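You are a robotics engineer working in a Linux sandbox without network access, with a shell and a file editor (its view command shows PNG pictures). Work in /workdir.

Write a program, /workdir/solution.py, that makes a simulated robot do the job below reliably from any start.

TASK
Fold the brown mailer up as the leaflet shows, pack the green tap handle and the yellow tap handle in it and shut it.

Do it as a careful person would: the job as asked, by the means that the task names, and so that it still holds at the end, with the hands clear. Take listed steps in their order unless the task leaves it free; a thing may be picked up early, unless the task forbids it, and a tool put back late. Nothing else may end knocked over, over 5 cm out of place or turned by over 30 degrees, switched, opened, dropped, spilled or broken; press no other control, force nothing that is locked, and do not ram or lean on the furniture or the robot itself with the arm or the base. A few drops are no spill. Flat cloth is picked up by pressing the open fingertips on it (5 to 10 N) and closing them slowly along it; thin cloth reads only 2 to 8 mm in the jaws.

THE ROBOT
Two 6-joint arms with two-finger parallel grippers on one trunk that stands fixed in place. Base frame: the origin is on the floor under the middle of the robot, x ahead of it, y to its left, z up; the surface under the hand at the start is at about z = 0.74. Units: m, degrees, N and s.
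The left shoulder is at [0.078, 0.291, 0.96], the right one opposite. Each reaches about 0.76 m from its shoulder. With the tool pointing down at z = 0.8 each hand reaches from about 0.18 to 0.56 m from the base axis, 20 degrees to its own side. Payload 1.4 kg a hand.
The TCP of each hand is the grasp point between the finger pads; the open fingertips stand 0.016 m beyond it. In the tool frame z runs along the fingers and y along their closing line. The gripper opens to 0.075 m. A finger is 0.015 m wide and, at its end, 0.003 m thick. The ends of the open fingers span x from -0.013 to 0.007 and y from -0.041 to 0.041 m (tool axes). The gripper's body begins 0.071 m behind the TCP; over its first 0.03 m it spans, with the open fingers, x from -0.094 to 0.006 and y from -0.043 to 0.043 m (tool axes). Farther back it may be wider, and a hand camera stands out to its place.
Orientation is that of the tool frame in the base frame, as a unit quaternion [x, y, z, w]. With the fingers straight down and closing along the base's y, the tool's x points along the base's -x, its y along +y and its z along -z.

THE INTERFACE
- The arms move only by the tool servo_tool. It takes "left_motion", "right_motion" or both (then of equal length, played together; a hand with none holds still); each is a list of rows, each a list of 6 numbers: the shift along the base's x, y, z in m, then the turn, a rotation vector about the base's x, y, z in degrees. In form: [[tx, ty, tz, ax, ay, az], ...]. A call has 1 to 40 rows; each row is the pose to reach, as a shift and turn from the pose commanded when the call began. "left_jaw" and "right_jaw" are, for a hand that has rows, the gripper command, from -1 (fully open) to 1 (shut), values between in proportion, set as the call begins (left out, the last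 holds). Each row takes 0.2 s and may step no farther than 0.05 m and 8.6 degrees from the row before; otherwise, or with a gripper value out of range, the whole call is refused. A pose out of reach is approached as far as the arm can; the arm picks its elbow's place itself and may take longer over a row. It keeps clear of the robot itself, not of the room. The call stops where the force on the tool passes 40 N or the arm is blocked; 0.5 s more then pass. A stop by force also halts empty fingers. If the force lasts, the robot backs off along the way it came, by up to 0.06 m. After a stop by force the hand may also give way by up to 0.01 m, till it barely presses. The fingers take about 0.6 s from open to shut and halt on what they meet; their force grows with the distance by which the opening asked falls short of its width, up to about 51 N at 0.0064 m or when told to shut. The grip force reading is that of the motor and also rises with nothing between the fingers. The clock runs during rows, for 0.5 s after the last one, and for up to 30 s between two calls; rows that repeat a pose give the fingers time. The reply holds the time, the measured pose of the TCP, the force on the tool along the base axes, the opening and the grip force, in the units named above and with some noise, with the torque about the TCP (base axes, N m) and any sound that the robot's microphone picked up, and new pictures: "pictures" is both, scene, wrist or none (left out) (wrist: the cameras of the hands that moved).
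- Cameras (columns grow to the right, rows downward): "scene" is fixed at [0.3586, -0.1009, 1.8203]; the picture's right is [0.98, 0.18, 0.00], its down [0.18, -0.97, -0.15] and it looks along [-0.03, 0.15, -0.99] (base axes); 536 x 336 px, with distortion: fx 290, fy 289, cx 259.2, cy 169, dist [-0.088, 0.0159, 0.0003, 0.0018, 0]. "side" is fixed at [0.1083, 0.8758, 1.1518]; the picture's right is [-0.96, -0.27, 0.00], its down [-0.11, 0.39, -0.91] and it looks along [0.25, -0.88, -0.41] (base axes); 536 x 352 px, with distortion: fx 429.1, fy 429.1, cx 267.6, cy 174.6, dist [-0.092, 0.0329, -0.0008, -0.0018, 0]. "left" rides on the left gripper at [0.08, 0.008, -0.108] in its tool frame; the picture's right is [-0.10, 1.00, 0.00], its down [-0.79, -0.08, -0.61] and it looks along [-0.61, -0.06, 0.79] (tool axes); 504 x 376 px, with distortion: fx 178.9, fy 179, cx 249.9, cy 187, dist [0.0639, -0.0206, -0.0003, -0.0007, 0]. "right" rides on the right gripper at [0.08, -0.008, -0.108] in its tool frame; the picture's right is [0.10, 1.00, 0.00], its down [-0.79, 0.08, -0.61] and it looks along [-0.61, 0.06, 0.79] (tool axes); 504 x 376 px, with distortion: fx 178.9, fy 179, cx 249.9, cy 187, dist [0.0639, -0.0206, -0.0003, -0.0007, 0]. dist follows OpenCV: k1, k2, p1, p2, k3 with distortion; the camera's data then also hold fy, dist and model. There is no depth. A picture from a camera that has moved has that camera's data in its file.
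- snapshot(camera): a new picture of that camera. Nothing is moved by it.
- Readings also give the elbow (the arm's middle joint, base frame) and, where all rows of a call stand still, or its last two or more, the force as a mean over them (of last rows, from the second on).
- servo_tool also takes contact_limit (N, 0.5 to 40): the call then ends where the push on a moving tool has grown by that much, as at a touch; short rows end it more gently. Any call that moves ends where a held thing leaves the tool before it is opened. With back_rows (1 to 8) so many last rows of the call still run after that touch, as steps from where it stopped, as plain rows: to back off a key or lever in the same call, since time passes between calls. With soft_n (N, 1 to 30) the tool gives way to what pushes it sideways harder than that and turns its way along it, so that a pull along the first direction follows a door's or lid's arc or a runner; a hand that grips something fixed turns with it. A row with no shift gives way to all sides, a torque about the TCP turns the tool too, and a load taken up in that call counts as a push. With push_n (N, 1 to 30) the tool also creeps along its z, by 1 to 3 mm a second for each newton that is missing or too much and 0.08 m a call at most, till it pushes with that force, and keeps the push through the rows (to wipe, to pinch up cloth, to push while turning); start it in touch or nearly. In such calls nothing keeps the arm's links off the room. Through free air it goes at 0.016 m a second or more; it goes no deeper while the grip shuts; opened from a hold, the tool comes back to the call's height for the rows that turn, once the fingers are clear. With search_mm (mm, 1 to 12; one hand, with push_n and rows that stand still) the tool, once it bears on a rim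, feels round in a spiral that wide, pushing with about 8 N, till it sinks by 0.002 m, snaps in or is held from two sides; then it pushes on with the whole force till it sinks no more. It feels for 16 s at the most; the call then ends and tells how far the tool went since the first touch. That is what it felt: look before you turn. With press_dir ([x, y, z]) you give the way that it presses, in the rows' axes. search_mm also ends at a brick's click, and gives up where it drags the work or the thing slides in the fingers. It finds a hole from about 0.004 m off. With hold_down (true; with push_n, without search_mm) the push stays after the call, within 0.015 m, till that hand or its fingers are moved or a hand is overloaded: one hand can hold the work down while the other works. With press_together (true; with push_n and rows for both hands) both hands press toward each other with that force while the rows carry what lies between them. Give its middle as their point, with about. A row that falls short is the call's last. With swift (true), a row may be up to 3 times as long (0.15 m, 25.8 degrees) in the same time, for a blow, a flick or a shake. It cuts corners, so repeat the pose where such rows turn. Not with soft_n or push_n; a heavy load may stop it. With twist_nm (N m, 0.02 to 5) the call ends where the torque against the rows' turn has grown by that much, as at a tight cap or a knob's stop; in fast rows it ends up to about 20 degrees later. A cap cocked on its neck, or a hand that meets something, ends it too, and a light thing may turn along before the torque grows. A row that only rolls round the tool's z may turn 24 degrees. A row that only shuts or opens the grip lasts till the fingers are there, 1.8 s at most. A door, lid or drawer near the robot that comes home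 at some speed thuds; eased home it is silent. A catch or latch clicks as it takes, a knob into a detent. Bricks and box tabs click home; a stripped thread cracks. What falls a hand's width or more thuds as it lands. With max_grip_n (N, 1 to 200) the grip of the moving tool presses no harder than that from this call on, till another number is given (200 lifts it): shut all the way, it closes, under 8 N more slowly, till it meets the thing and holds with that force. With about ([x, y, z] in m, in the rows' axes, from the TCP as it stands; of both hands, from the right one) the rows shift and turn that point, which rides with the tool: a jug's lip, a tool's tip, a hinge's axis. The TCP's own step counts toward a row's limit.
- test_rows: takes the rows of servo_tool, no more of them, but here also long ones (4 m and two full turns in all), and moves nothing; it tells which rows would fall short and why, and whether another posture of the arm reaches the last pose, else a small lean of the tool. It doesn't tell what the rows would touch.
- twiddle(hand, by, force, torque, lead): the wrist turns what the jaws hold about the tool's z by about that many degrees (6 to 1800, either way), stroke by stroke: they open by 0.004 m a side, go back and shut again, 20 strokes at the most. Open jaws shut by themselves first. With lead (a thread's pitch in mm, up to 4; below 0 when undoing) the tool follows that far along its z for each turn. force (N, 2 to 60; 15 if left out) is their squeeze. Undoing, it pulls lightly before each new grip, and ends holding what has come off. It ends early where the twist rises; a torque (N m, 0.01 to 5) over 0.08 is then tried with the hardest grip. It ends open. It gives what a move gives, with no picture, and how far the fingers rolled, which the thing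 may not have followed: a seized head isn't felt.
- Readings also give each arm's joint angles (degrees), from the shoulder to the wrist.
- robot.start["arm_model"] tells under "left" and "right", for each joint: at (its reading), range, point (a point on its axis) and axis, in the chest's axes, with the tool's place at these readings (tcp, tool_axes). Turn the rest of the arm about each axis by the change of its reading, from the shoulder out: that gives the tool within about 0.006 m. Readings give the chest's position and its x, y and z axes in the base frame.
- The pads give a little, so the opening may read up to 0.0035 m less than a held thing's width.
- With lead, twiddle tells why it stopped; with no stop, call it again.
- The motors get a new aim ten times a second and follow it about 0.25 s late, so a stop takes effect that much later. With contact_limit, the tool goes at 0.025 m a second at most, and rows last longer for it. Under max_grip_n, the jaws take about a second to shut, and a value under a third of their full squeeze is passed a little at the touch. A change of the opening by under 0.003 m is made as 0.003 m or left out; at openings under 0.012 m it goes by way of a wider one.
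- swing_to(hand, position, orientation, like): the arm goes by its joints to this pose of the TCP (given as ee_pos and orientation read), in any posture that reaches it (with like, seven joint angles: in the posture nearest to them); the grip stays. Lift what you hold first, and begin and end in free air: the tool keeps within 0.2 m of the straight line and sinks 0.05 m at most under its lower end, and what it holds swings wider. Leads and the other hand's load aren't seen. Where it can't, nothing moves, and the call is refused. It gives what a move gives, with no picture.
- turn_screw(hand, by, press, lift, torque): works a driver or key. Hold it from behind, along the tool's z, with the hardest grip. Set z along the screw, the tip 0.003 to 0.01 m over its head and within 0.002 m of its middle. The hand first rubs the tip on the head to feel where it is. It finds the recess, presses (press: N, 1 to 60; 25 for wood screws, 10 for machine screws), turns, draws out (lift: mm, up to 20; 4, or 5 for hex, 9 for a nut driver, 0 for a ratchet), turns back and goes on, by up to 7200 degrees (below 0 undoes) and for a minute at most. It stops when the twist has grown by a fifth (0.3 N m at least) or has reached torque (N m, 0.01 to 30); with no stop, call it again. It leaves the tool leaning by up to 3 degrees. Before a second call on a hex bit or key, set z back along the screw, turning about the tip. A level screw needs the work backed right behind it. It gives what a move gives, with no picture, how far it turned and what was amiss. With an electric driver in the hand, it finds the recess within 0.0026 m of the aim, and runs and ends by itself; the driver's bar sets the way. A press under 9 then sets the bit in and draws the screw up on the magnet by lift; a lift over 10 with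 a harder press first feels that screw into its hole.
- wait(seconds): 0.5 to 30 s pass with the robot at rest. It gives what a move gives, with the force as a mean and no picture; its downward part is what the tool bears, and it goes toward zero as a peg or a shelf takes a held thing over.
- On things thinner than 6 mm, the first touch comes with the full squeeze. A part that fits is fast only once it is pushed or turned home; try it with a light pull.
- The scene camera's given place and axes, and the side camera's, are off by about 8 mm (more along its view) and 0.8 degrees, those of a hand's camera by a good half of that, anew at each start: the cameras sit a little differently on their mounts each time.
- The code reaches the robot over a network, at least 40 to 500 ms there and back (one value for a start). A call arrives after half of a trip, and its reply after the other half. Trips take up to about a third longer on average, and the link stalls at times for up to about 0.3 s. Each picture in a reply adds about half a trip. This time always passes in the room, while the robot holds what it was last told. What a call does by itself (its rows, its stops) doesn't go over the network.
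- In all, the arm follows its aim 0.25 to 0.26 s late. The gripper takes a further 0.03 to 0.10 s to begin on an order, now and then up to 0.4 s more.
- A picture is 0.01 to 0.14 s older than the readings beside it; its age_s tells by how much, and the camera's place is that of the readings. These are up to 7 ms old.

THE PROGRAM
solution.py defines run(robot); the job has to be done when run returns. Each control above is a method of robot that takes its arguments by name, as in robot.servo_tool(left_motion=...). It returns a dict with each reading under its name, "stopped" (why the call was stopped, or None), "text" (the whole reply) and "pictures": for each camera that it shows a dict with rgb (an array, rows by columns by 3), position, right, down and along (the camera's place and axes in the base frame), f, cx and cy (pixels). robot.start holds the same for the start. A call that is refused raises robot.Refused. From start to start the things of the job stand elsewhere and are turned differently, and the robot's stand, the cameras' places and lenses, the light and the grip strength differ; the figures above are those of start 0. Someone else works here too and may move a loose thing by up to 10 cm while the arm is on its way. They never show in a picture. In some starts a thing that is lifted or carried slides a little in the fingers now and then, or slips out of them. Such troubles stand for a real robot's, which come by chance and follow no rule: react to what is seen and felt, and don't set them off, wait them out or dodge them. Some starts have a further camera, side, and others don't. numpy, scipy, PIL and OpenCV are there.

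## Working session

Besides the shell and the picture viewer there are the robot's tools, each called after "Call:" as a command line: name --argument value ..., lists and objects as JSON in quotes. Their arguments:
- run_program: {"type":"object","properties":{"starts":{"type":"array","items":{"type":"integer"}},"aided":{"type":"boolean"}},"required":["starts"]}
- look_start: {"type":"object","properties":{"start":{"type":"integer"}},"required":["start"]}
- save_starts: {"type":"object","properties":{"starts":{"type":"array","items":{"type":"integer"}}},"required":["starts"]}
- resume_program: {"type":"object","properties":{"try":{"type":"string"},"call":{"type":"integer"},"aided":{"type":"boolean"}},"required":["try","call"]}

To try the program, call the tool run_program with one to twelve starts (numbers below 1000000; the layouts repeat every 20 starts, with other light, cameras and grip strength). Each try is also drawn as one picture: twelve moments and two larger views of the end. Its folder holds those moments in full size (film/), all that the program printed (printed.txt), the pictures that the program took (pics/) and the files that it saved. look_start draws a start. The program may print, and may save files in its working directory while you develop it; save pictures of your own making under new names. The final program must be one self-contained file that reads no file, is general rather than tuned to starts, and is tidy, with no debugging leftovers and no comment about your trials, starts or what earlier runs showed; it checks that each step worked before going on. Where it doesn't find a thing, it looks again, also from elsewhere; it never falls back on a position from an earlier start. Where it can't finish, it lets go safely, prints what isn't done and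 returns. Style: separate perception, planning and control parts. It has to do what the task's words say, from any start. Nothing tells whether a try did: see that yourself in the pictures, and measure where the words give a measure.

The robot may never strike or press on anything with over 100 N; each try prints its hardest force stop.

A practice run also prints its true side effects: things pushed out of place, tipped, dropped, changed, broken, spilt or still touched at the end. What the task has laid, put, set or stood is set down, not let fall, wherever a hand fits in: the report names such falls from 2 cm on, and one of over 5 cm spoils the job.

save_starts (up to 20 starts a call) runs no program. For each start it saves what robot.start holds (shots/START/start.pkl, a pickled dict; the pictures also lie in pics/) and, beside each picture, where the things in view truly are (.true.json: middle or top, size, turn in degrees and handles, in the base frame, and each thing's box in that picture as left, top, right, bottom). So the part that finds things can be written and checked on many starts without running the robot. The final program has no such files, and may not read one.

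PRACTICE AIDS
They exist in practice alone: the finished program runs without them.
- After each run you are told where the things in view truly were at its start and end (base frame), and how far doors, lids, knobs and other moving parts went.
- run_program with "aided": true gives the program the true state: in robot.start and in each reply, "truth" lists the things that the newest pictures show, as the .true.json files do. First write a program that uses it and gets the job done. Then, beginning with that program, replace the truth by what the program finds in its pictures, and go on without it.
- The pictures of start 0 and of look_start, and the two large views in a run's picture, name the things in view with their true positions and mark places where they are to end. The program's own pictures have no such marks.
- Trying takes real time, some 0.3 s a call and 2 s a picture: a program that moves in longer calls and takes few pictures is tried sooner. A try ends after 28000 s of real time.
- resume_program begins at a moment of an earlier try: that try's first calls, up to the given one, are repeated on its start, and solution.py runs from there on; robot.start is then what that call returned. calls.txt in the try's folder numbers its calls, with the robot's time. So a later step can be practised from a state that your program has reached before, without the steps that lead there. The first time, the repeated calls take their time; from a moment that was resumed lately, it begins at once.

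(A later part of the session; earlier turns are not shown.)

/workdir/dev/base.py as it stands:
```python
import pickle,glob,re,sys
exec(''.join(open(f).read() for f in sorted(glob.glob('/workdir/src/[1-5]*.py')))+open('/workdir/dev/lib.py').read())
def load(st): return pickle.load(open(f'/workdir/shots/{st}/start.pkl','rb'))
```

```bash
cd /workdir; cat dev/lib.py dev/lab.py
```

```text
import pickle, os, time
np.set_printoptions(precision=2,suppress=True,linewidth=200)
def truth(r):
    return {t['name'].replace('brown mailer ',''):t for t in r.get('truth',[])}
AB={'back wall':'B','front wall':'F','lid':'lid','tuck flap':'tuck'}
for s_,S_ in(('left','L'),('right','R')):
    AB.update({s_+' back ear':S_+'be',s_+' front ear':S_+'fe',s_+' outer wall':S_+'o',s_+' wall top':S_+'t',s_+' inner wall':S_+'i',s_+' lid wing':S_+'w'})
def angles(r):
    T=truth(r); m=T.get('brown mailer')
    s=' '.join(f"{AB[k]}={T[k]['now']:.0f}" for k in AB if k in T and abs(T[k]['now'])>0.6)
    return s+(f" M={np.round(np.array(m['centre'])*1000,1).tolist()},{m['yaw']+90:.1f},t{m['tilt']}" if m else '')
def true_frame(r):
    m=truth(r)['brown mailer']; return planar(m['centre'][0]*1000,m['centre'][1]*1000,m['yaw']+90)
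DOWN=np.diag([-1.,1,-1])
def Rx(a): return rotation([a,0,0])
def Ry(a): return rotation([0,a,0])
def Rz(a): return rotation([0,0,a])
def show(rig,label,cam='side'):
    rig.look(cam)
    print(label,'|',angles(rig.shot),'|',' '.join(f"{h[0]}:miss{np.round(a.miss,1).tolist()} F{np.round(a.force).astype(int).tolist()}" for h,a in rig.arms.items()))
def start_key(robot):
    return '%.4f_%.4f'%tuple(robot.start['left_ee_pos'][:2])+'_%.3f'%robot.start['pictures']['left']['f']
def dev_calibrate(rig,robot,n=10):
    M=true_frame(robot.start); f='/workdir/dev/cal_%s.pkl'%start_key(robot)
    home={h:M@placed(DOWN,[-30,SIDE[h]*330,130]) for h in HANDS}
    rig.move({h:[home[h]] for h in HANDS},free=True)
    if os.path.exists(f):
        off,mounts,place,lags=pickle.load(open(f,'rb'))
    else:
        rng=np.random.default_rng(1); S=[];fing={}
        for h,s in SIDE.items():
            arm=rig.arms[h];V=[]
            while len(V)<n:
                R=rotation(np.r_[rng.uniform(-35,35,2),0])@Rz(s*rng.uniform(-120,20))@DOWN
                t=M@placed(R,[rng.uniform(250,450)-M[0,3],s*rng.uniform(-10,170),rng.uniform(50,130)])
                cam,heel=carry(t,[[80,0,-108],[-95,0,-50]])
                if min(cam[2],heel[2])<790 or cam[0]<200: continue
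                try:
                    g=arm.trace(subdivide(Step(arm.target),[t],30,6)+subdivide(Step(t),[home[h]],30,6))
                    if min(arm.chain.margin(q) for q in g)<5: continue
                except Trouble: continue
                rig.move({h:[t]},free=True); print(h,'miss',arm.miss,arm.goal-arm.q)
                v=rig.look(h);V.append(v);seen,w,cnt=align_blank(v,inverse(v.pose)@M)
                if cnt>60: S.append((h,v.joints,seen,w))
            fing[h]=find_fingers(V,arm.mount); print(h,'lags',arm.lags,'fingers',fing[h])
            rig.move({h:[home[h]]},free=True)
        off,mounts,place,mis=calibrate(rig.arms,S,fing,M); print(off,mis,'place',(inverse(M)@place)[:3,3],yaw_of(inverse(M)@place))
        for h in HANDS: print(h,(mounts[h]-rig.arms[h].mount)[:3,3])
        lags={h:rig.arms[h].lags for h in HANDS}
        pickle.dump((off,mounts,place,lags),open('cal_%s.pkl'%start_key(robot),'wb'))
    for h in HANDS: a=rig.arms[h];a.offsets=off[h];a.mount=mounts[h]
    return place
def overlay(v,M,name,folds={},scale=2):
    im=cv2.resize(np.uint8(v.rgb[...,::-1]),None,fx=scale,fy=scale,interpolation=cv2.INTER_CUBIC)
    for k,t in panel_poses(folds).items():
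        c=np.array([[*p[:2],CARD] for p in PANELS[k][3]]);c=np.vstack([c,c[:1]])
        pts=np.vstack([np.linspace(a,b,max(2,int(np.linalg.norm(a-b)/3))) for a,b in zip(c,c[1:])])
        w=carry(M@t,pts);w=w[carry(inverse(v.pose),w)[:,2]>20]
        for p in (v.project(w)+0.5)*scale-0.5: cv2.circle(im,(int(round(p[0])),int(round(p[1]))),0,(255,255,0))
    cv2.imwrite(name+'.png',im)
def seen_tip(rig,h,M,pt=TIP,name=None):
    v=rig.look(h);seen,w,n=align_blank(v,inverse(v.pose)@M)
    if name: overlay(v,M,name)
    return carry(inverse(seen)@inverse(rig.arms[h].mount),pt),carry(inverse(M)@rig.arms[h].pose,pt),n
class Lab:
    def __init__(s,robot,resume=None):
        s.robot=robot
        if resume:
            d=pickle.load(open(resume,'rb'));s.M,s.C=d['M'],d['C'];s.rig=Rig.__new__(Rig);s.rig.robot=robot;s.rig.reply=robot.start;s.rig.clicks=0;s.rig.arms={}
            for h in HANDS:
                a=Arm.__new__(Arm);a.__dict__=d[h];c=Chain.__new__(Chain);c.__dict__=a.chain;a.chain=c;s.rig.arms[h]=a
        else:
            s.rig=Rig(robot)
            s.M=dev_calibrate(s.rig,robot); s.C=s.M@inverse(true_frame(robot.start))
        s.folds={}
    def world(s,h,st):
        st=st if isinstance(st,Step) else Step(st)
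        m=np.eye(4) if h=='left' else MIRROR
        return Step(s.M@m@st.pose@m,(s.M@m)[:3,:3]@st.push)
    def go(s,h,path,jaws=None,**k): s.rig.move({h:[s.world(h,p) for p in path]},jaws=None if jaws is None else {h:jaws},**k)
    def local(s,h,t=None):
        m=np.eye(4) if h=='left' else MIRROR
        return m@inverse(s.M)@(s.rig.arms[h].target if t is None else t)@m
    def see(s,l,cam='side',update=False):
        if hasattr(s.rig,'dry'): return {}
        s.rig.look(cam); r=s.rig.shot
        if l: print(l,'|',angles(r),'|',' '.join(f"{h[0]}{np.round(s.M[:3,:3].T@a.miss).astype(int).tolist()}"+(f"F{np.round(s.M[:3,:3].T@a.push).astype(int).tolist()}" if 0<np.linalg.norm(a.push)<15 else '')+f"/{np.linalg.norm(a.force):.0f}"  for h,a in s.rig.arms.items()))
        if update and 'brown mailer' in truth(r): s.M=s.C@true_frame(r)
        return truth(r)
    def hold(s,h,lean,u,v,F=18,jaws=0):
        p=np.array([u,v,CARD])
        s.go(h,[touching(lean,p,clear=70),touching(lean,p,clear=9)],jaws=jaws,free=True); s.rig.settle(h)
        s.go(h,[touching(lean,p),touching(lean,p,force=F)],speed=3)
    def unhold(s,h,up=60):
        t=s.local(h); s.go(h,[t,shifted(t,[0,0,up])],speed=15)
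    def lift_wing(s,h):
        u,edge,hinge,F=169,144,WING_Y,12; L=edge-hinge; A=s.rig.arms[h]
        def P(v,z,F=(0,0,0),tilt=7,pitch=-18,y=37.5): return Step(placed(Rx(-tilt)@Ry(pitch)@DOWN,[u,v,z],[5,y,16]),F)
        def where(): return carry(s.local(h,A.pose),[5,37.5,16])
        s.go(h,[P(edge+25,50),P(edge+7,12)],free=True,jaws=75); s.rig.settle(h)
        s.go(h,[P(edge+7,-2),P(edge+7,-2,(0,0,-2))],speed=3); z0=where()[2]
        s.go(h,[P(edge-4,z0,(0,-2,-2)),P(edge-3,z0,(0,-F,-3))],speed=3)
        s.go(h,[P(hinge+(L-3)*cos(t),z0+L*sin(t),(0,-F*(1-t/100),0)) for t in range(4,41,4)],speed=2)
        w=where(); s.go(h,[P(w[1]+3,w[2]+2),P(edge+8,w[2]+5)],speed=8); s.see('wing')
    def pinch_wing(s,h):
        u,edge,hinge=169,144,WING_Y
        def P(v,z,tilt=50,back=0): return placed(leaning(tilt,back),[u,v,z],[1.5,15,16])
        s.go(h,[P(edge+20,25,30,-15),P(edge+15,12)],speed=15,jaws=30,free=True); s.rig.settle(h)
        s.go(h,[P(edge+15,3)],speed=4,free=True); s.rig.settle(h)
        s.go(h,[P(edge-10,3)],speed=4)
        G=placed(leaning(50),[u,hinge+28*cos(40),1.5+28*sin(40)],(1.5,0,16))
        s.go(h,[G],speed=4); s.rig.grip(h,0); print('pinch',s.rig.arms[h].opening)
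        return G
    def follow(s,h,path,**k): s.rig.follow(h,[s.world(h,p) for p in path],**k)
    def stageB(L,h,o):
        L.hold(o,(40,0,90),160,15,20,jaws=75)
        L.lift_wing(h); G=L.pinch_wing(h); L.see(None,update=True)
        L.unhold(o); L.hold(o,(35,0,90),-84,10)
        G=L.local(h)
        def front(a): return Step(inverse(panel_poses({'front':a})['front'])@G,np.array([-sin(a),0,cos(a)])*1.5*min(a/15,1))
        L.go(h,[front(a) for a in range(5,71,5)],speed=12); L.see('front70')
        L.go(h,[Step(front(a).pose) for a in range(65,29,-5)],speed=12)
        L.unhold(o)
        L.go(h,[Step(front(a).pose) for a in range(25,-1,-5)],speed=12); L.see(None,update=True)
        L.hold(o,(30,-20,90),-32,-10); L.see(None,update=True); G=L.local(h)
        def back(a): return Step(panel_poses({'back':a})['back']@G,np.array([-sin(a),0,cos(a)])*2.2*min(a/15,1))
        L.go(h,[back(a) for a in range(5,71,5)],speed=8)
        L.go(h,[Step(back(a).pose) for a in range(65,31,-5)],speed=8); L.rig.grip(h,40)
        t=L.local(h); L.go(h,[t@pose(None,[0,0,-55])],speed=15); L.see('released',update=True)
        def P(b,r,v,out,bk,sp,F,clear=0): return pushing('back',{'back':b},(BACK_X+r,v),(out,bk,sp),F,clear)
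        L.go(h,[P(22,178,175,62,-10,10,0,10),P(22,178,72,66,-10,10,0,10)],jaws=0,speed=15)
        L.go(h,[P(*k) for k in between([(22,178,72,66,-10,10,0,10),(40,178,72,66,-10,10,.3,8),(70,178,72,62,0,12,1.4,4),(110,178,74,42,22,32,1.4,0)],5)],speed=12)
        L.go(h,[P(110,r,np.interp(r,[57,178],[84,74]),40,26,33,250/r) for r in (150,120,95,75,57)],speed=8); L.see('slid')
        K=[(110,57,84,40,26,33,4.5),(120,57,84,37,26,35,7),(156,56,84,30,30,35,10)]
        L.follow(h,[P(*k) for k in between(K,4)]); L.see('b146')
        L.go(o,[touching((30,2,90),np.array([-32,-10,CARD]),force=16)],spin=3); L.see('lid bent')
        L.go(o,[touching((30,-12,90),np.array([-32,-10,CARD]),force=16)],spin=3); L.see('lid free')
        L.go(h,[P(*k) for k in between([(146,54,84,34,30,35,5),(125,52,84,56,24,30,2),(100,52,84,72,12,20,0)],4)],speed=6); L.see('r100')
        t=L.local(h); L.go(h,[shifted(t,[15,10,0]),shifted(t,[25,110,10])],speed=10); L.see('out',update=True)
    def front(L,h,o,top=156):
        L.hold(o,(25,-5,90),24,20); L.see('held',update=True)
        def P(a,r,v,out,bk,sp,F,clear=0): return pushing('front',{'front':a},(FRONT_X-r,v),(out,bk,sp),F,clear)
        a0=P(28,70,62,22,-34,80,0,14)
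        L.go(h,[shifted(a0.pose,[0,150,140]),shifted(a0.pose,[0,30,70]),a0],jaws=0,free=True); L.see('before')
        L.follow(h,[P(*k) for k in between([(28,52,62,22,-34,80,0,12),(60,50,62,18,-38,82,3.5,3),(90,50,62,22,-34,82,5,0)],5)]); L.see('f90')
        L.follow(h,[P(*k) for k in between([(90,50,62,22,-34,82,5,0),(top,50,76,35,-20,88,5.5,0)],5)]); L.see('ftop')
        L.go(h,[P(*k) for k in between([(top,50,76,35,-20,88,2,0),(110,50,72,28,-28,85,1,0),(68,50,66,22,-34,82,0,0)],5)],speed=8)
        t=L.local(h); L.go(h,[shifted(t,[0,10,50])],speed=15); L.see('done',update=True)
    def ear(L,h,wall,angle,top=170):
        name='left %s ear'%wall; u=BACK_X+22 if wall=='back' else FRONT_X-22
        K={'back':[(-25,42,5,85,0),(0,42,5,85,.5),(45,45,-5,75,1.6),(90,45,-18,70,1.7),(125,35,-30,80,1.7),(top,28,-28,95,2)],
           'front':[(-25,35,-25,85,0),(0,35,-25,85,.5),(45,42,-15,100,1.6),(90,42,0,100,1.7),(125,38,15,88,1.7),(top,30,22,82,2)]}[wall]
        def P(e,out,bk,sp,F): return pushing(name,{wall:angle,name:e},(u,EAR_Y+30),(out,bk,sp),F)
        a0=P(*K[0]).pose
        L.go(h,[shifted(a0,[0,70,70]),shifted(a0,[0,30,10]),a0],jaws=0,free=True,speed=20)
        L.follow(h,[P(*k) for k in between(K,8)],speed=6,most=2,rows=3); L.see(wall+' ear top')
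        L.go(h,[P(*k[:4],0) for k in between(K[:2:-1]+[(65,*K[3][1:])],8)],speed=8)
        t=L.local(h); L.go(h,[shifted(t,[0,60,60])],speed=15); L.see(wall+' ear done')
    def checkpoint(s,name):
        if hasattr(s.rig,'dry'): return
        s.rig.call('wait',seconds=0.5)
        d={h:{**a.__dict__,'chain':a.chain.__dict__} for h,a in s.rig.arms.items()}
        pickle.dump({'M':s.M,'C':s.C,**d},open(name+'.pkl','wb'))
    def drag(L,o,d):
        t=L.local(o); F=np.array([0,0,-5.]); e=unit(d); L.go(o,[Step(t,F)])
        L.follow(o,[Step(shifted(t,5*e),F+3*e),Step(shifted(t,d),F+3*e)],speed=5,most=2)
    def lift_side(L,h,u=-26):
        R=RIM_Y-OUTER_Y; A=L.rig.arms[h]
        def P(v,z,F=(0,0,0),tilt=7,depth=0): return Step(placed(leaning(tilt,-8),[u,v,z],[5,37.5,16-depth]),F)
        def where(): return carry(L.local(h,A.pose),[5,37.5,16])
        L.go(h,[P(RIM_Y+25,60),P(RIM_Y+8,12)],free=True,jaws=75); L.rig.settle(h)
        L.go(h,[P(RIM_Y+8,-2),P(RIM_Y+8,-2,(0,0,-2))],speed=3); z0=where()[2]
        L.go(h,[P(RIM_Y-4,z0,(0,-2,-2)),P(RIM_Y-3,z0,(0,-6,-3))],speed=3)
        L.go(h,[P(TOP_Y+63*cos(t),z0+66*sin(t),(0,-7*(1-t/110),0)) for t in range(4,53,4)],speed=2); L.see('side arc')
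        w=where(); L.go(h,[P(w[1]+3,w[2]+2),P(RIM_Y+10,w[2]+5)],speed=8); L.see('side rest',update=True)
    def wrap(L,h,u=-8):
        def P(a,phi,rho,lam,w,F):
            t=panel_poses({'left outer':a,'left top':min(phi,90),'left inner':max(phi-90,0)})['left inner']
            return Step(placed(leaning(lam,-12),carry(t,[u,INNER_Y+rho,-1.2]),[1.5,-w/2-1.15,16]),t[:3,2]*F)
        def U(v,z,lam=50): return placed(leaning(lam,-12),[u,v,z],[1.5,2.3,16])
        L.go(h,[U(RIM_Y+20,30,25),U(RIM_Y+12,10)],jaws=0,speed=15,free=True); L.rig.settle(h)
        L.go(h,[U(RIM_Y+10,4),U(RIM_Y-18,4)],speed=4); L.see('under')
        L.go(h,[P(a,np.interp(a,[-5,20],[10,35]),42,np.interp(a,[0,30],[52,62]),0,1) for a in range(0,50,8)],speed=8); L.see('a48')
        L.go(h,[P(a,35,42,62,30,1) for a in (55,62,70)],speed=10,jaws=30)
        L.go(h,[P(a,35,42,56,60,1.2) for a in (76,82,90)],speed=10,jaws=60); L.see('up')
        L.go(h,[P(*k) for k in [(92,42,42,50,60,2),(92,50,42,45,60,2.5)]],speed=6); L.see('phi50')
        for k in [(91,70,42,32,57,2.5),(90,90,42,18,54,2.5),(90,103,42,10,51,3),(90,116,42,5,48,3),(90,128,42,2,43,3),(90,140,42,0,38,3)]:
            L.go(h,[P(*k)],jaws=k[4],speed=6)
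            if k[1] in(90,116,140): L.see('phi%d'%k[1])
        for w in (28,18,10):
            L.go(h,[placed(leaning(0,-12),[u,105-w/2,28],[1.5,0,16])],jaws=w,speed=6); L.see('w%d'%w); print(L.rig.arms[h].opening,[l for l in L.rig.reply.get('text','').split('\n') if 'sound' in l])
        L.rig.grip(h,0); L.see('shut'); print(L.rig.arms[h].opening,[l for l in L.rig.reply.get('text','').split('\n') if 'sound' in l])
        L.rig.grip(h,30); L.see('opened')
    def snd(L): return [l for l in L.rig.reply.get('text','').split('\n') if 'sound' in l.lower() or 'click' in l]
    def press_ears(L,h):
        def P(z,F=0): return Step(placed(leaning(44,0,-90),[0,EAR_Y,z],[-17,0,2]),(0,0,-F))
        L.go(h,[P(130),P(74)],jaws=64,free=True); L.rig.settle(h)
        L.go(h,[P(61,2),P(60,6)],speed=3)
        for w,z,F in ((52,59,9),(40,57,12),(28,54,14),(18,52,15),(10,50,15)):
            L.go(h,[P(z,F)],jaws=w,speed=3)
            if w<20: L.see('w%d'%w)
    def lift_side(L,h,u=-26):
        A=L.rig.arms[h]
        def P(v,z,F=(0,0,0),tilt=7,depth=0): return Step(placed(leaning(tilt,-8),[u,v,z],[5,37.5,16-depth]),F)
        def where(): return carry(L.local(h,A.pose),[5,37.5,16])
        L.go(h,[P(RIM_Y+25,60),P(RIM_Y+8,12)],free=True,jaws=75); L.rig.settle(h)
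        L.go(h,[P(RIM_Y+8,-2),P(RIM_Y+8,-2,(0,0,-2))],speed=3); z0=where()[2]
        L.go(h,[P(RIM_Y-4,z0,(0,-2,-2)),P(RIM_Y-3,z0,(0,-6,-3))],speed=3)
        def Q(t,r,F,tilt): return P(INNER_Y-2+r*cos(t),z0+r*sin(t),(0,-F*cos(t*.7),-F*sin(t*.7)),tilt)
        K=[(3,59,8,7),(15,59,8,7),(30,59,7,7),(45,59,6,7),(60,59,5,7),(75,59,5,7),(88,60,5,7)]
        L.go(h,[Q(*k) for k in between(K,4)],speed=4); L.see('side arc')
        w=where(); L.go(h,[P(w[1]+2,w[2]+2),P(RIM_Y+10,w[2]+10)],speed=8); L.see('side rest',update=True)
    def wrap(L,h,u=-8,phi0=45):
        def P(a,phi,rho,lam,w,F):
            t=panel_poses({'left outer':a,'left top':min(phi*.77,90),'left inner':phi-min(phi*.77,90)})['left inner']
            return Step(placed(leaning(lam,-12),carry(t,[u,INNER_Y+rho,-1.2]),[1.5,-w/2-1.15,16]),t[:3,2]*F)
        def U(v,z,lam=50): return placed(leaning(lam,-12),[u,v,z],[1.5,2.3,16])
        L.go(h,[U(RIM_Y+20,30,25),U(RIM_Y+12,10)],jaws=0,speed=15,free=True); L.rig.settle(h)
        L.go(h,[U(RIM_Y+6,6),U(RIM_Y-28,6)],speed=4)
        L.go(h,[P(a,np.interp(a,[-5,12],[22,phi0]),30+a*.15,np.interp(a,[0,30],[52,62]),0,1) for a in range(0,50,8)],speed=8); L.see('a48')
        L.go(h,[P(a,phi0,30+a*.15,62,30,1) for a in (55,62,70)],speed=10,jaws=30)
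        L.go(h,[P(a,phi0,30+a*.15,56,60,1.2) for a in (76,82,90)],speed=10,jaws=60); L.see('up')
        L.go(h,[P(*k) for k in [(92,phi0+5,43,50,60,2),(92,phi0+12,43,42,60,2.5)]],speed=6)
        for k in [(91,72,42,32,57,2.5),(90,90,42,18,54,2.5),(90,103,42,10,51,3),(90,116,42,5,48,3),(90,128,42,2,43,3),(90,140,42,0,38,3)]:
            L.go(h,[P(*k)],jaws=k[4],speed=6)
            if k[1] in(90,116,140): L.see('phi%d'%k[1])
        for w,z in ((28,24),(19,22)):
            L.go(h,[placed(leaning(0,-12),[u,105-w/2,z],[1.5,0,16])],jaws=w,speed=6)
        L.latch(h,u)
    def latch(L,h,u=-8):
        A=L.rig.arms[h]; c=L.rig.clicks
        for k in range(4):
            L.go(h,[placed(leaning(0,-12),[u,100,28],[1.5,0,16])],jaws=0,speed=6,max_grip_n=200); L.rig.grip(h,0); L.see('shut %.1f'%A.opening)
            if A.opening<10:
                t=L.local(h,A.pose); L.go(h,[t,Step(t,(0,0,-14))])
                L.rig.grip(h,0,max_grip_n=6); L.go(h,[Step(t,(0,0,-14))]); L.see('eased %d'%(L.rig.clicks-c))
                L.go(h,[L.local(h,A.pose)])
            if L.rig.clicks>c or hasattr(L.rig,'dry'): break
            L.rig.grip(h,A.opening+5)
        L.rig.grip(h,0,max_grip_n=200); L.go(h,[Step(L.local(h),(0,0,-10))])
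    def pack(L,h,name,u,tilt,spin,T):
        t=T[name]; c=np.array(t['centre'])*1000; yaw=t['yaw']; A=L.rig.arms[h]
        p=c+12*np.array([cos(yaw),sin(yaw),0]); p[2]=TABLE_Z+5
        az=np.degrees(np.arctan2(p[1]-SIDE[h]*291,p[0]-78)); psi=az+(yaw-az+90)%180-90
        out=np.array([cos(psi),sin(psi),0]); far=np.interp(np.hypot(p[0]-78,p[1]-SIDE[h]*291),[400,520],[0,25])
        G=placed(rotation(-far*np.cross(UP,out))@Rz(psi)@DOWN,p,(1.5,0,16))
        L.rig.move({h:[shifted(G,[0,0,90])]},jaws={h:75},free=True); L.rig.look(h)
        L.rig.move({h:[shifted(G,[0,0,30])]},free=True); L.rig.settle(h); L.rig.move({h:[G]},speed=8); L.rig.grip(h,0); print(name,'grip',A.opening,A.force)
        H=inverse(A.pose)@planar(c[0],c[1],psi)
        L.rig.move({h:[shifted(G,[0,0,110])]},speed=15); print(A.opening,A.force)
        P=L.M@pose(Ry(-tilt),[u,0,CARD])@planar(0,0,spin,0)@inverse(H)
        L.rig.move({h:[shifted(G,[P[0,3]-20-G[0,3],SIDE[h]*30,130]),shifted(P,[-30,SIDE[h]*200,130]),shifted(P,[-20,SIDE[h]*60,130]),shifted(P,[-tilt*1.2,0,75])]},free=True); L.rig.settle(h)
        L.rig.move({h:[shifted(P,[0,0,2])]},speed=8); L.rig.grip(h,A.opening+7); L.rig.move({h:[shifted(P,[-tilt*1.2,0,75])]},speed=10); L.rig.look(h)
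        L.rig.move({h:[shifted(P,[-20,SIDE[h]*190,130])]})
    def raise_side(L,h,phi=28,u=-8):
        def G(a,phi,rho,off=0):
            t=panel_poses({'left outer':a,'left top':phi})['left inner']
            return placed(leaning(min(90-a-phi,50),-12),carry(t,[u,INNER_Y+rho,1.5+off]),(1.5,0,16))
        def P(v,z,tilt=50): return placed(leaning(tilt,-12),[u,v,z],[1.5,18,16])
        L.go(h,[P(RIM_Y+20,30,30),P(RIM_Y+12,12)],speed=15,jaws=36,free=True); L.rig.settle(h)
        L.go(h,[P(RIM_Y+8,5),P(RIM_Y-18,5)],speed=5)
        L.go(h,[G(4,38,34)],speed=5); L.rig.grip(h,0); print('pinch',L.rig.arms[h].opening)
        L.go(h,[G(a,np.interp(a,[4,50,92],[38,30,8]),34) for a in range(8,93,6)],speed=10); L.see('raised')
        L.go(h,[G(a,np.interp(a,[50,92],[25,8]),34) for a in range(86,49,-6)],speed=12); L.rig.grip(h,40)
        t=L.local(h); L.go(h,[t@pose(None,[0,0,-45]),shifted(t@pose(None,[0,0,-45]),[0,50,0])],speed=15); L.see('side released',update=True)
    def wrap(L,h,u=-8):
        def P(a,phi,rho,lam,w,F):
            t=panel_poses({'left outer':a,'left top':min(phi*.77,90),'left inner':phi-min(phi*.77,90)})['left inner']
            return Step(placed(leaning(lam,-12),carry(t,[u,INNER_Y+rho,-1.2]),[1.5,-w/2-1.15,16]),t[:3,2]*F)
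        def O(a,F,clear=0,lam=56): return pushing('left outer',{'left outer':a},(u,OUTER_Y+52),(lam,-12,0),F,clear)
        L.go(h,[shifted(O(35,0,6).pose,[0,95,50]),shifted(O(35,0,6).pose,[0,50,10])],jaws=0,speed=20,free=True); L.rig.settle(h)
        L.go(h,[O(35,0,6)]+[O(a,2) for a in range(44,93,8)],speed=8); L.see('outer up')
        for k in [(90,28,8,56,26,1),(90,36,25,54,44,1.5),(91,50,42,50,60,2),(92,58,43,42,60,2.5)]:
            L.go(h,[P(*k)],jaws=k[4],speed=8)
        L.see('phi58')
        for k in [(91,72,42,32,57,2.5),(90,90,42,18,54,2.5),(90,103,42,10,51,3),(90,116,42,5,48,3),(90,128,42,2,43,3),(90,140,42,0,38,3)]:
            L.go(h,[P(*k)],jaws=k[4],speed=6)
            if k[1] in(116,): L.see('phi%d'%k[1])
        for w,z in ((28,24),(19,22)):
            L.go(h,[placed(leaning(0,-12),[u,105-w/2,z],[1.5,0,16])],jaws=w,speed=6)
        L.latch(h,u)
```

```bash
cd /workdir; cat dev/lid.py; for f in e18 e23 e24 e25 e26 e27; do echo "--- $f"; cat dev/$f.py; done; cat dev/dry.py; cat dev/pr.sh; cat dev/l.py; ls dev
```

```text
BOX={'back':89,'front':89,**{f'{h} {n}':a for h in HANDS for n,a in (('outer',90),('top',86),('inner',94),('front ear',90),('back ear',90))}}
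def FF(l,t=0,w=0): return {**BOX,'lid':l,'tuck':t,'left wing':w}
LEAF=np.array([(590+s*sin(25),y,740+s*cos(25)) for s in np.arange(0,295,10) for y in np.arange(-260,260,10)])
def travel(L,h,t,jaws=None):
    A=L.rig.arms[h];O=L.rig.arms[OTHER[h]];t0=time.time()
    w=max(A.opening,jaws or 0)
    r=Router(A.chain,SIDE[h],w,np.vstack([mailer_points(L.M,L.folds),LEAF]),Shape(O.chain,O.q+O.offsets,O.opening))
    path=r.plan(A.goal+A.offsets,L.world(h,t).pose)
    if hasattr(L.rig,'dry'): print('route',h,len(path),round(time.time()-t0,2))
    L.rig.move({h:path},speed=40,spin=8,jaws=None if jaws is None else {h:jaws},free=True)
def back_off(t,d): return t@pose(None,(0,0,-d))
def pinch_wall(L,h):
    G=placed(leaning(50,0,90),[FRONT_X,50,46],(1.5,0,16))
    travel(L,h,shifted(G,[0,15,45]),36); L.rig.settle(h)
    L.go(h,[G],speed=10); L.rig.grip(h,0); print('wall',L.rig.arms[h].opening); L.go(h,[Step(G,(0,0,-10))])
def leave_wall(L,h):
    t=L.local(h); L.go(h,[t]); L.rig.grip(h,30); L.go(h,[shifted(t,[0,15,50])],speed=15)
def tuck_fold(L,h,lam=62):
    R=axes((-cos(lam),-sin(lam),0),(-sin(lam),cos(lam),0))
    def G(l,t,lag=0,off=0):
        P=panel_poses(FF(l,t))['tuck']; return placed(rotation([0,-lag,0])@P[:3,:3]@R,carry(P,[246,62,1.5+off]),(1.5,0,16))
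    def H(l,lag,clear=0):
        P=panel_poses(FF(l))['tuck']; T=rotation([0,-lag,0])@P[:3,:3]@R
        return placed(T,carry(P,[240,62,-clear]),(1.5,25*np.sign(T[0,1]),16))
    g=H(-40,48,14)
    travel(L,h,shifted(g,[-5,55,15]),50); L.rig.settle(h)
    L.go(h,[g,H(-30,36),H(-10,12),H(0,4)],speed=10); L.see('hooked')
    L.go(h,[G(-5,0,4,0)],jaws=0,speed=10); L.rig.grip(h,0); print('tuck',L.rig.arms[h].opening)
    L.go(h,[G(*k) for k in [(-12,20),(-20,45),(-28,70),(-34,95),(-38,112)]],speed=10); L.see('tuck112')
    L.go(h,[G(*k) for k in [(-25,88),(-10,70),(10,52),(28,38)]],speed=10); L.see('lid30')
    L.go(h,[G(*k) for k in [(15,44),(2,50)]],speed=10); L.rig.grip(h,40)
    L.go(h,[back_off(L.local(h),60)],speed=15); T=L.see('tuck done',update=True)
    L.folds.update(lid=T['lid']['now'] if 'lid' in T else 0,tuck=55)
def wing(L,h,lam=54,o=54,r=40,u=154):
    l=L.folds['lid']; Pl=panel_poses(FF(l))['lid']
    R=axes((-cos(lam),-sin(lam),0),(sin(lam),-cos(lam),0))
    def G(w,F=0,clear=0):
        n=np.array([0,-sin(w),cos(w)]); p=np.array([u,WING_Y+r*cos(w),1.5+r*sin(w)+2.2*F*cos(w)])-n*(4+clear)
        return Step(Pl@placed(R,p-UP*(o/2+1.2),(1.5,0,16)),Pl[:3,:3]@n*F)
    travel(L,h,back_off(G(0,0,14).pose,50),o); L.rig.settle(h)
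    L.go(h,[G(0,0,14),G(0)],speed=10)
    for a in (30,60,90,120,145):
        L.follow(h,[G(w,3.2) for w in (a-20,a-10,a)],most=3); L.see('w%d'%a)
    for w,z in ((34,8),(18,4),(0,3)):
        L.go(h,[Pl@placed(R,[u,WING_Y-32,z],(1.5,0,16))],jaws=w,speed=6)
    L.rig.grip(h,0); L.see('squeezed %.1f'%L.rig.arms[h].opening)
    L.go(h,[G(140).pose],jaws=o,speed=8)
    L.go(h,[G(w,0,3).pose for w in range(130,69,-10)],speed=10); L.go(h,[back_off(L.local(h),40)],speed=15)
    L.see('wing done',update=True); L.folds[h+' wing']=95
def backstop(L,o,F=0,clear=0,v=28):
    return pushing('back',BOX,(BACK_X+42,v),(46,20,25),F,clear)
def shut(L,h,v=-12,rho=34,Mt=170,w=46):
    o=OTHER[h]
    def G(l,t,lean,Ml=0,share=1,clear=0):
        Q=panel_poses(FF(l,t));P=Q['tuck']; R=leaning(18,lean,90); p=carry(P,[TUCK_X+rho,v,-clear-1])
        A=[(-(p-c)[2],(p-c)[0]) for c in (carry(P,[TUCK_X,v,1.5]),carry(Q['lid'],[LID_X,v,1.5]))]
        f=np.linalg.solve(A,[Mt,Ml])*share
        return Step(placed(R,p,(1.5,(w/2+1.2)*np.sign(-R[0,1]),16)),(f[0],0,f[1]))
    l=L.folds['lid']
    travel(L,o,shifted(backstop(L,o,0,16).pose,[0,60,10]),0); L.go(o,[backstop(L,o,0,12)],speed=15); L.rig.settle(o); L.go(o,[backstop(L,o)],speed=4); L.see('stop')
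    travel(L,h,G(l,48,-18,clear=28).pose,w); L.rig.settle(h)
    L.go(h,[G(l,48,-14,0,0,4),G(l,52,-14,0,.3)],speed=5)
    for k in ((l+4,70,-12,80),(l+8,90,-10,90),(14,108,-8,90),(24,116,-10,90),(35,116,-15,90),(45,116,-22,90),(54,116,-30,90),(60,114,-35,90),(66,110,-40,90)):
        g=G(*k); L.go(o,[backstop(L,o,max(g.push[0]-1,0))])
        L.follow(h,[g],most=3); L.see('l%d'%k[0])
    L.checkpoint('tucked')
    def B(l,r,lean,F):
        R=leaning(18,lean,90); p=carry(panel_poses(FF(l))['lid'],[LID_X+r,v,-1])
        return Step(placed(R,p,(1.5,(w/2+1.2)*np.sign(R[0,1]),16)),(0,0,-F))
    L.go(o,[backstop(L,o)])
    L.go(h,[B(68,72,-25,1)],speed=5); L.see('over')
    L.go(h,[B(78,72,-12,4)],speed=5); L.see('78')
    L.go(h,[B(88,72,-8,6)],speed=5); L.see('88'); print(L.snd())
    L.go(h,[B(91,72,-8,12)],speed=5); L.see('91'); print(L.snd())
    t=L.local(h); L.go(h,[t,shifted(t,[0,0,80])],speed=8); L.see('free'); print(L.rig.clicks)
    L.rig.call('wait',seconds=10); L.see('later')
--- e18
def run(robot):
    L=Lab(robot); h,o='right','left'
    L.stageB(h,o); L.drag(o,[75,0,0])
    L.unhold(o); T=L.see('free',update=True)
    L.front(h,o); L.unhold(o); L.hold(o,(35,0,90),0,55); T=L.see('held',update=True); L.checkpoint('walls')
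    for w in ('front','back'): L.ear(h,w,84)
    L.checkpoint('ears')
    L.lift_side(h); L.checkpoint('side'); L.wrap(h)
--- e23
def run(robot):
    L=Lab(robot,'/workdir/runs/041_start3/ears.pkl'); h,o='left','right'
    L.go(h,[L.local(h),shifted(L.local(h),[0,0,70]),shifted(L.local(h),[0,90,90])],speed=15); L.hold(o,(35,0,90),0,55); L.see('held',update=True)
    for w in ('front','back'): L.ear(h,w,74)
    L.lift_side(h); L.checkpoint('side'); L.unhold(o,90); L.go(o,[placed(leaning(30,-10,0),[0,130,140])]); L.press_ears(o); L.checkpoint('pressed'); L.wrap(h)
--- e24
def run(robot):
    L=Lab(robot,'/workdir/runs/052_start3/one.pkl'); h,o='right','left'
    L.go(o,[Step(L.local(o),(0,0,-10))])
    L.lift_side(h); L.raise_side(h); L.wrap(h)
    for k in HANDS: L.go(k,[L.local(k)]); L.rig.grip(k,30); t=L.local(k); L.go(k,[shifted(t,[0,0,70]),shifted(t,[0,130,130])],speed=20)
    L.see('both',update=True); L.checkpoint('both'); T=truth(robot.start if hasattr(L.rig,'dry') else L.rig.shot)
    T={'green tap handle':dict(centre=[.475,.423,.749],yaw=-91),'yellow tap handle':dict(centre=[.566,-.192,.749],yaw=-173)}
    L.pack('left','green tap handle',22,9,-90,T)
    L.pack('right','yellow tap handle',-16,-7,90,T)
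    T=L.see('packed',update=True); print([(k,T[k]['centre'],T[k]['yaw']) for k in T if 'handle' in k and 'goal' not in k]); L.checkpoint('packed')
--- e25
def run(robot):
    L=Lab(robot,'/workdir/runs/056_start3/packed.pkl'); L.folds={**FF(-40),'right wing':21}
    pinch_wall(L,'right'); L.see('held',update=True)
    tuck_fold(L,'left'); L.checkpoint('tuck')
    wing(L,'left'); leave_wall(L,'right'); travel(L,'right',placed(leaning(30),[0,230,140])); pinch_wall(L,'left'); L.see('held',update=True)
    wing(L,'right'); L.checkpoint('wings'); leave_wall(L,'left'); travel(L,'left',placed(leaning(20),[-20,280,160]))
    shut(L,'right')
--- e26
def run(robot):
    L=Lab(robot,'/workdir/runs/058_start3/tuck.pkl'); L.folds={**FF(-4,54),'right wing':21}
    wing(L,'left'); leave_wall(L,'right'); travel(L,'right',placed(leaning(30),[0,230,140])); pinch_wall(L,'left'); L.see('held',update=True)
    wing(L,'right'); L.checkpoint('wings'); leave_wall(L,'left'); travel(L,'left',placed(leaning(20),[-20,280,160]))
    shut(L,'right')
--- e27
def run(robot):
    L=Lab(robot,'/workdir/runs/059_start3/wings.pkl'); L.folds={**FF(-7,53,100),'right wing':100}
    t=L.local('left'); L.go('left',[t]); L.follow('left',[shifted(t,[-48,0,1])],speed=8,most=3); L.M=L.M@pose(None,(-48,0,0))
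    leave_wall(L,'left'); L.see('left',update=True)
    shut(L,'right')
"""usage: dry.py start file...  : runs run(robot) kinematically and reports tight spots"""
import sys,json,traceback
from base import *
import base
st=int(sys.argv[1]);S=load(st)
T=[]
for f in glob.glob(f'/workdir/shots/{st}/pics/*.true.json'):
    t=json.load(open(f));T+=t if isinstance(t,list) else t['things']
S['truth']=T
class Fake:
    start=S
    class Refused(Exception):pass
G=base.__dict__
class Dry(Rig):
    dry=True;shot=S
    def call(s,*a,**k): return s.reply
    def look(s,c): s.shot=S;return None
    def play(s,aims,options): s.aims=aims
    def grip(s,h,o,**k): s.arms[h].opening=o
    def move(s,paths,speed=30.,spin=6.,jaws=None,**k):
        for h,o in (jaws or {}).items(): s.arms[h].opening=o
        Q={h:s.arms[h].trace(subdivide(Step(s.arms[h].target,s.arms[h].push),p,speed,spin)) for h,p in paths.items()}
        n=max(map(len,Q.values()));gap=tr=low=mg=999
        Rig.move(s,paths,speed,spin,jaws,**{**k,'free':False})
        for i in range(n):
            q={h:Q[h][min(i,len(Q[h])-1)] if h in Q else s.arms[h].goal for h in HANDS}
            sh={h:Shape(a.chain,q[h]+a.offsets,a.opening) for h,a in s.arms.items()}
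            gap=min(gap,sh['left'].gap(sh['right']))
            for h in Q:
                a=s.arms[h];tr=min(tr,sh[h].gap_to(trunk_distance),Shape(a.chain,s.aims[h][i],a.opening).gap_to(trunk_distance));mg=min(mg,a.chain.margin(s.aims[h][i]))
                c=hand_cloud(int(round(a.opening/5))*5);low=min(low,sh[h].hand[c[:,2]<-30,2].min()-TABLE_Z)
        for h in Q: a=s.arms[h];a.q=a.goal.copy();a.aim=s.aims[h][-1]
        if gap<12 or tr<5 or low<10 or mg<5 or os.environ.get('ALL'):
            fr=[f for f in traceback.extract_stack() if f.filename in sys.argv[2:]]
            print('line',[f.lineno for f in fr],list(Q),f'arms {gap:.0f} trunk {tr:.0f} low {low:.0f} joint {mg:.0f}')
RigOrig=Rig
G['Rig']=Dry
G['show']=lambda *a,**k:None
def fake_cal(rig,robot,n=0):
    M=true_frame(S);rig.move({h:[M@placed(DOWN,[-30,SIDE[h]*330,130])] for h in HANDS});return M
G['dev_calibrate']=fake_cal
for f in sys.argv[2:]: exec(compile(open(f).read(),f,'exec'),G)
G['run'](Fake)
#!/bin/bash
# prints a try's output without the settled box angles
sed -E 's/ [LR](be|fe|o)=(89|90)//g; s/ [LR]t=8[3-6]//g; s/ [LR]i=9[3-6]//g; s/ [BF]=(89|90|91)//g; s/\.0//g' /workdir/runs/$1*/printed.txt | cut -c1-${2:-170}
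from base import *
import json
for st in range(20):
    T={}
    for f in glob.glob(f'/workdir/shots/{st}/pics/*.true.json'):
        t=json.load(open(f))
        for x in (t if isinstance(t,list) else t['things']): T[x['name']]=x
    m=T['brown mailer'];M=planar(m['centre'][0]*1000,m['centre'][1]*1000,m['yaw']+90)
    s=f"{st} ({M[0,3]:.0f},{M[1,3]:.0f}) yaw {m['yaw']+90:.0f} side={'side' in load(st)['pictures']}"
    for n in('green','yellow'):
        h=T.get(n+' tap handle')
        if h: s+=f"  {n} {np.round(np.array(h['centre'][:2])*1000).astype(int)} yaw {h['yaw']:.0f}"
    print(s)
print(load(0)['arm_model']['left'])
a1.py
a2.py
a3.py
a4.py
a5.py
a6.py
a7.py
a8.py
base.py
cal4.pkl
cal_0.3145_0.1058_178.900.pkl
cal_0.3406_0.2032_178.900.pkl
d1.py
d10.py
d2.py
d3.py
d4.py
d5.py
d6.py
d7.py
d8.py
d9.py
design.py
dry.py
e1.py
e10.py
e11.py
e12.py
e13.py
e14.py
e15.py
e16.py
e17.py
e18.py
e19.py
e2.py
e20.py
e21.py
e22.py
e23.py
e24.py
e25.py
e26.py
e27.py
e3.py
e4.py
e5.py
e6.py
e7.py
e8.py
e9.py
fit0.py
grid.py
kin0.py
l.py
lab.py
lib.py
lib0.py
lid.py
pr.sh
rect.py
sheet.py
top.py
top2.py
```

```bash
cd /workdir; cat dev/base.py; cd dev; python3 l.py; cd ..; ls shots/0 shots/0/pics; cat shots/0/pics/000_scene.true.json | head -c 3000; ls runs | tail -5; du -sh runs; df -h . | tail -1
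```

```text
import pickle,glob,re,sys
exec(''.join(open(f).read() for f in sorted(glob.glob('/workdir/src/[1-5]*.py')))+open('/workdir/dev/lib.py').read())
def load(st): return pickle.load(open(f'/workdir/shots/{st}/start.pkl','rb'))
0 (266,28) yaw 14 side=True  green [395 402] yaw 145  yellow [ 473 -236] yaw -28
1 (283,-32) yaw 2 side=True  green [378 335] yaw -87  yellow [ 343 -287] yaw -179
2 (292,77) yaw -26 side=True  green [539 387] yaw -50  yellow [ 473 -218] yaw -41
3 (368,42) yaw 0 side=True  green [475 423] yaw -91  yellow [ 566 -192] yaw -173
4 (332,40) yaw 17 side=True  green [463 340] yaw 37  yellow [ 452 -186] yaw 13
5 (272,16) yaw -1 side=True  green [482 293] yaw -106  yellow [ 277 -461] yaw -99
6 (267,-107) yaw -3 side=True  green [508 257] yaw 135  yellow [ 408 -404] yaw -19
7 (278,8) yaw 26 side=True  green [486 276] yaw -171  yellow [ 276 -399] yaw 7
8 (266,-18) yaw -15 side=True  green [432 333] yaw -152  yellow [ 372 -280] yaw -135
9 (400,-143) yaw 6 side=True  green [442 267] yaw 107  yellow [ 455 -455] yaw 28
10 (512,-140) yaw 208 side=True  green [699 298] yaw -130  yellow [ 397 -430] yaw -70
11 (333,-30) yaw 6 side=True  green [492 270] yaw -9  yellow [ 394 -401] yaw -142
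12 (321,99) yaw 16 side=True  green [396 378] yaw -58  yellow [ 466 -211] yaw 132
13 (284,-30) yaw 17 side=True  green [496 196] yaw 1  yellow [ 412 -340] yaw 77
14 (440,-5) yaw -1 side=True  green [519 356] yaw -148  yellow [ 611 -375] yaw 21
15 (286,115) yaw -8 side=True  green [249 390] yaw 35  yellow [ 413 -214] yaw 37
16 (263,-123) yaw -21 side=True  green [317 249] yaw 105  yellow [ 434 -560] yaw 90
17 (306,-48) yaw -13 side=True  green [482 299] yaw -139  yellow [ 392 -340] yaw 125
18 (268,75) yaw -11 side=True  green [434 404] yaw -70  yellow [ 510 -147] yaw -11
19 (262,-103) yaw -12 side=True  green [480 138] yaw 78  yellow [ 460 -391] yaw 98
{'at': [27.64, 10.11, 0.0, 94.74, 75.15, 89.35, 27.05], 'range': [[-148.0, 173.0], [-88.0, 118.0], [0.0, 0.0], [2.0, 175.0], [-88.0, 88.0], [2.0, 178.0], [-118.0, 118.0]], 'point': [[0.06, 0.3, -0.0409], [0.0777, 0.2907, 0.0], [0.0777, 0.2907, 0.0], [0.1187, 0.2692, 0.2599], [0.3421, 0.1522, 0.2551], [0.3772, 0.1339, 0.1812], [0.342, 0.1519, 0.1458]], 'axis': [[0.0, 0.0, -1.0], [0.464, 0.8859, 0.0], [0.0, 0.0, 0.0], [0.464, 0.8859, 0.0], [0.464, 0.8859, 0.0], [0.8859, -0.464, 0.0002], [0.0051, 0.0101, 0.9999]], 'slides': [False, False, False, False, False, False, False], 'tcp': [0.2973, 0.151, 0.0151], 'tool_axes': [[-0.9999, 0.0104, 0.005], [0.0104, 0.9999, -0.0102], [-0.0051, -0.0101, -0.9999]]}
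shots/0:
pics
start.pkl

shots/0/pics:
000_left.json
000_left.png
000_left.true.json
000_right.json
000_right.png
000_right.true.json
000_scene.json
000_scene.png
000_scene.true.json
000_side.json
000_side.png
000_side.true.json
{"time_s": 0.0, "things": [{"name": "brown mailer", "centre": [0.266, 0.028, 0.741], "size": [0.206, 0.103, 0.003], "yaw": -76.0, "tilt": 0, "foot_top_z": [0.74, 0.743], "box": [226, 148, 256, 203]}, {"name": "green tap handle", "centre": [0.395, 0.402, 0.749], "size": [0.15, 0.038, 0.018], "yaw": 145.0, "tilt": 0, "foot_top_z": [0.74, 0.758], "box": [276, 74, 305, 103]}, {"name": "brown mailer inside", "top": [0.27, 0.029, 0.743], "size": [0.162, 0.076], "yaw": -76.0}, {"name": "yellow tap handle", "centre": [0.473, -0.236, 0.749], "size": [0.15, 0.038, 0.018], "yaw": -28.0, "tilt": 0, "foot_top_z": [0.74, 0.758], "box": [265, 241, 302, 273]}, {"name": "brown mailer left back ear", "centre": [0.314, 0.166, 0.741], "handles": [[0.306, 0.182, 0.741]], "moves": "turns", "axis": [0.97, 0.25, 0.0], "pivot": [0.322, 0.145, 0.741], "now": 0.0, "shut_open": [90.0, 0.0], "box": [253, 136, 267, 148]}, {"name": "brown mailer left outer wall", "centre": [0.233, 0.157, 0.741], "moves": "turns", "axis": [0.97, 0.25, 0.0], "pivot": [0.241, 0.128, 0.741], "now": -0.0, "shut_open": [90.0, 0.0], "box": [224, 132, 252, 149]}, {"name": "brown mailer left wall top", "centre": [0.225, 0.19, 0.741], "moves": "turns", "axis": [0.97, 0.25, 0.0], "pivot": [0.225, 0.187, 0.741], "now": -0.0, "shut_open": [90.0, 0.0], "box": [225, 131, 250, 134]}, {"name": "brown mailer left lid wing", "centre": [0.395, 0.179, 0.741], "handles": [[0.4, 0.202, 0.741]], "moves": "turns", "axis": [0.97, 0.25, 0.0], "pivot": [0.399, 0.157, 0.741], "now": 0.0, "shut_open": [90.0, 0.0], "box": [269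, 136, 293, 150]}, {"name": "brown mailer left inner wall", "centre": [0.216, 0.222, 0.741], "handles": [[0.211, 0.244, 0.741]], "moves": "turns", "axis": [0.97, 0.25, 0.0], "pivot": [0.224, 0.193, 0.741], "now": -0.0, "shut_open": [90.0, 0.0], "box": [225, 117, 250, 133]}, {"name": "brown mailer back wall", "centre": [0.346, 0.048, 0.741], "moves": "turns", "axis": [0.25, -0.97, 0.0], "pivot": [0.316, 0.04, 0.741], "now": -0.0, "shut_open": [90.0, 0.0], "box": [252, 147, 272, 202]}, {"name": "brown mailer left front ear", "centre": [0.158, 0.126, 0.741], "handles": [[0.157, 0.143, 0.741]], "moves": "turns", "axis": [0.97, 0.25, 0.0], "pivot": [0.161, 0.104, 0.741], "now": -0.0, "shut_open": [90.0, 0.0], "box": [215, 138, 225, 151]}, {"name": "brown mailer lid", "centre": [0.424, 0.068, 0.741], "moves": "turns", "axis": [0.25, -0.97, 0.0], "pivot": [0.375, 0.056, 0.741], "now": -0.0, "shut_open": [90.0, 0.0], "box": [268, 147, 299, 198]}, {"name": "brown mailer front wall", "centre": [0.187, 0.007, 0.741], "moves": "turns", "axis": [-0.25, 0.97, 0.0], "pivot": [0.217, 0.015, 0.741], "now": 0.0, "shut_open": [90.0, 0.0], "box": [210, 150, 228, 204]}, {"name": "brown mailer tuck flap", "centre": [0.498, 0.087, 0.741], "handles": [[0.517, 0.092, 0.741]], "moves": "turns", "axis": [0.25, -0.97, 0.0], "pivot": [0.472, 0.081, 0.741], "now": -0.0, "shut_open": [90.0, 0.0], "box": [295, 148, 313, 194]}, {"name057_start3
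058_start3
059_start3
060_start3
061_start3
584M	runs
/dev/vda        252G  2.1G   80G   3% /
```

View /workdir/start0/pics/000_scene.png

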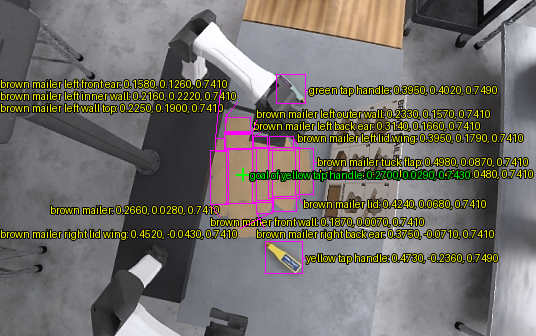

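View /workdir/start0/pics/000_side.png

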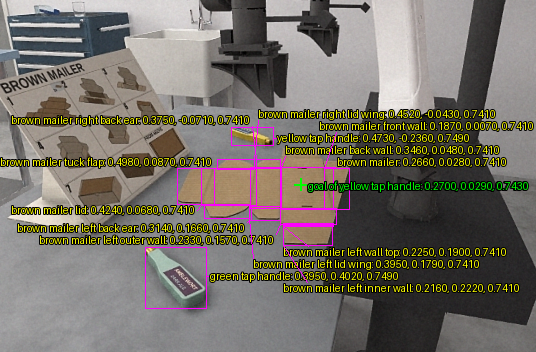

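```bash
cd /workdir; cat dev/sheet.py; python3 - <<'E'
import cv2,numpy as np
ims=[]
for s in range(20):
    im=cv2.imread(f'shots/{s}/pics/000_scene.png'); im=cv2.resize(im,(400,260),interpolation=cv2.INTER_AREA); cv2.putText(im,str(s),(5,20),0,.7,(0,255,255),2); ims.append(im)
cv2.imwrite('v/s.png',np.vstack([np.hstack(ims[i:i+4]) for i in range(0,20,4)]))
E
```

```text
import sys,glob
from PIL import Image,ImageDraw
def sheet(files,cols,scale=1,crop=None,out='/workdir/v/s.png',rot=False):
    ims=[]
    for f in files:
        im=Image.open(f).convert('RGB')
        if rot and ('left' in f or 'right' in f): im=im.rotate(180)
        if crop: im=im.crop(crop)
        im=im.resize((int(im.width*scale),int(im.height*scale)),Image.LANCZOS)
        ImageDraw.Draw(im).text((3,3),f.split('/')[-1][:-4],fill=(255,0,0)); ims.append(im)
    w=max(i.width for i in ims);h=max(i.height for i in ims)
    W=Image.new('RGB',(w*cols,h*((len(ims)+cols-1)//cols)))
    for k,i in enumerate(ims): W.paste(i,(w*(k%cols),h*(k//cols)))
    W.save(out)
if __name__=='__main__':
    a=sys.argv[1:]
    fs=[f for p in a[2:] for f in sorted(glob.glob(p))]
    sheet(fs,int(a[0]),float(a[1]))
```

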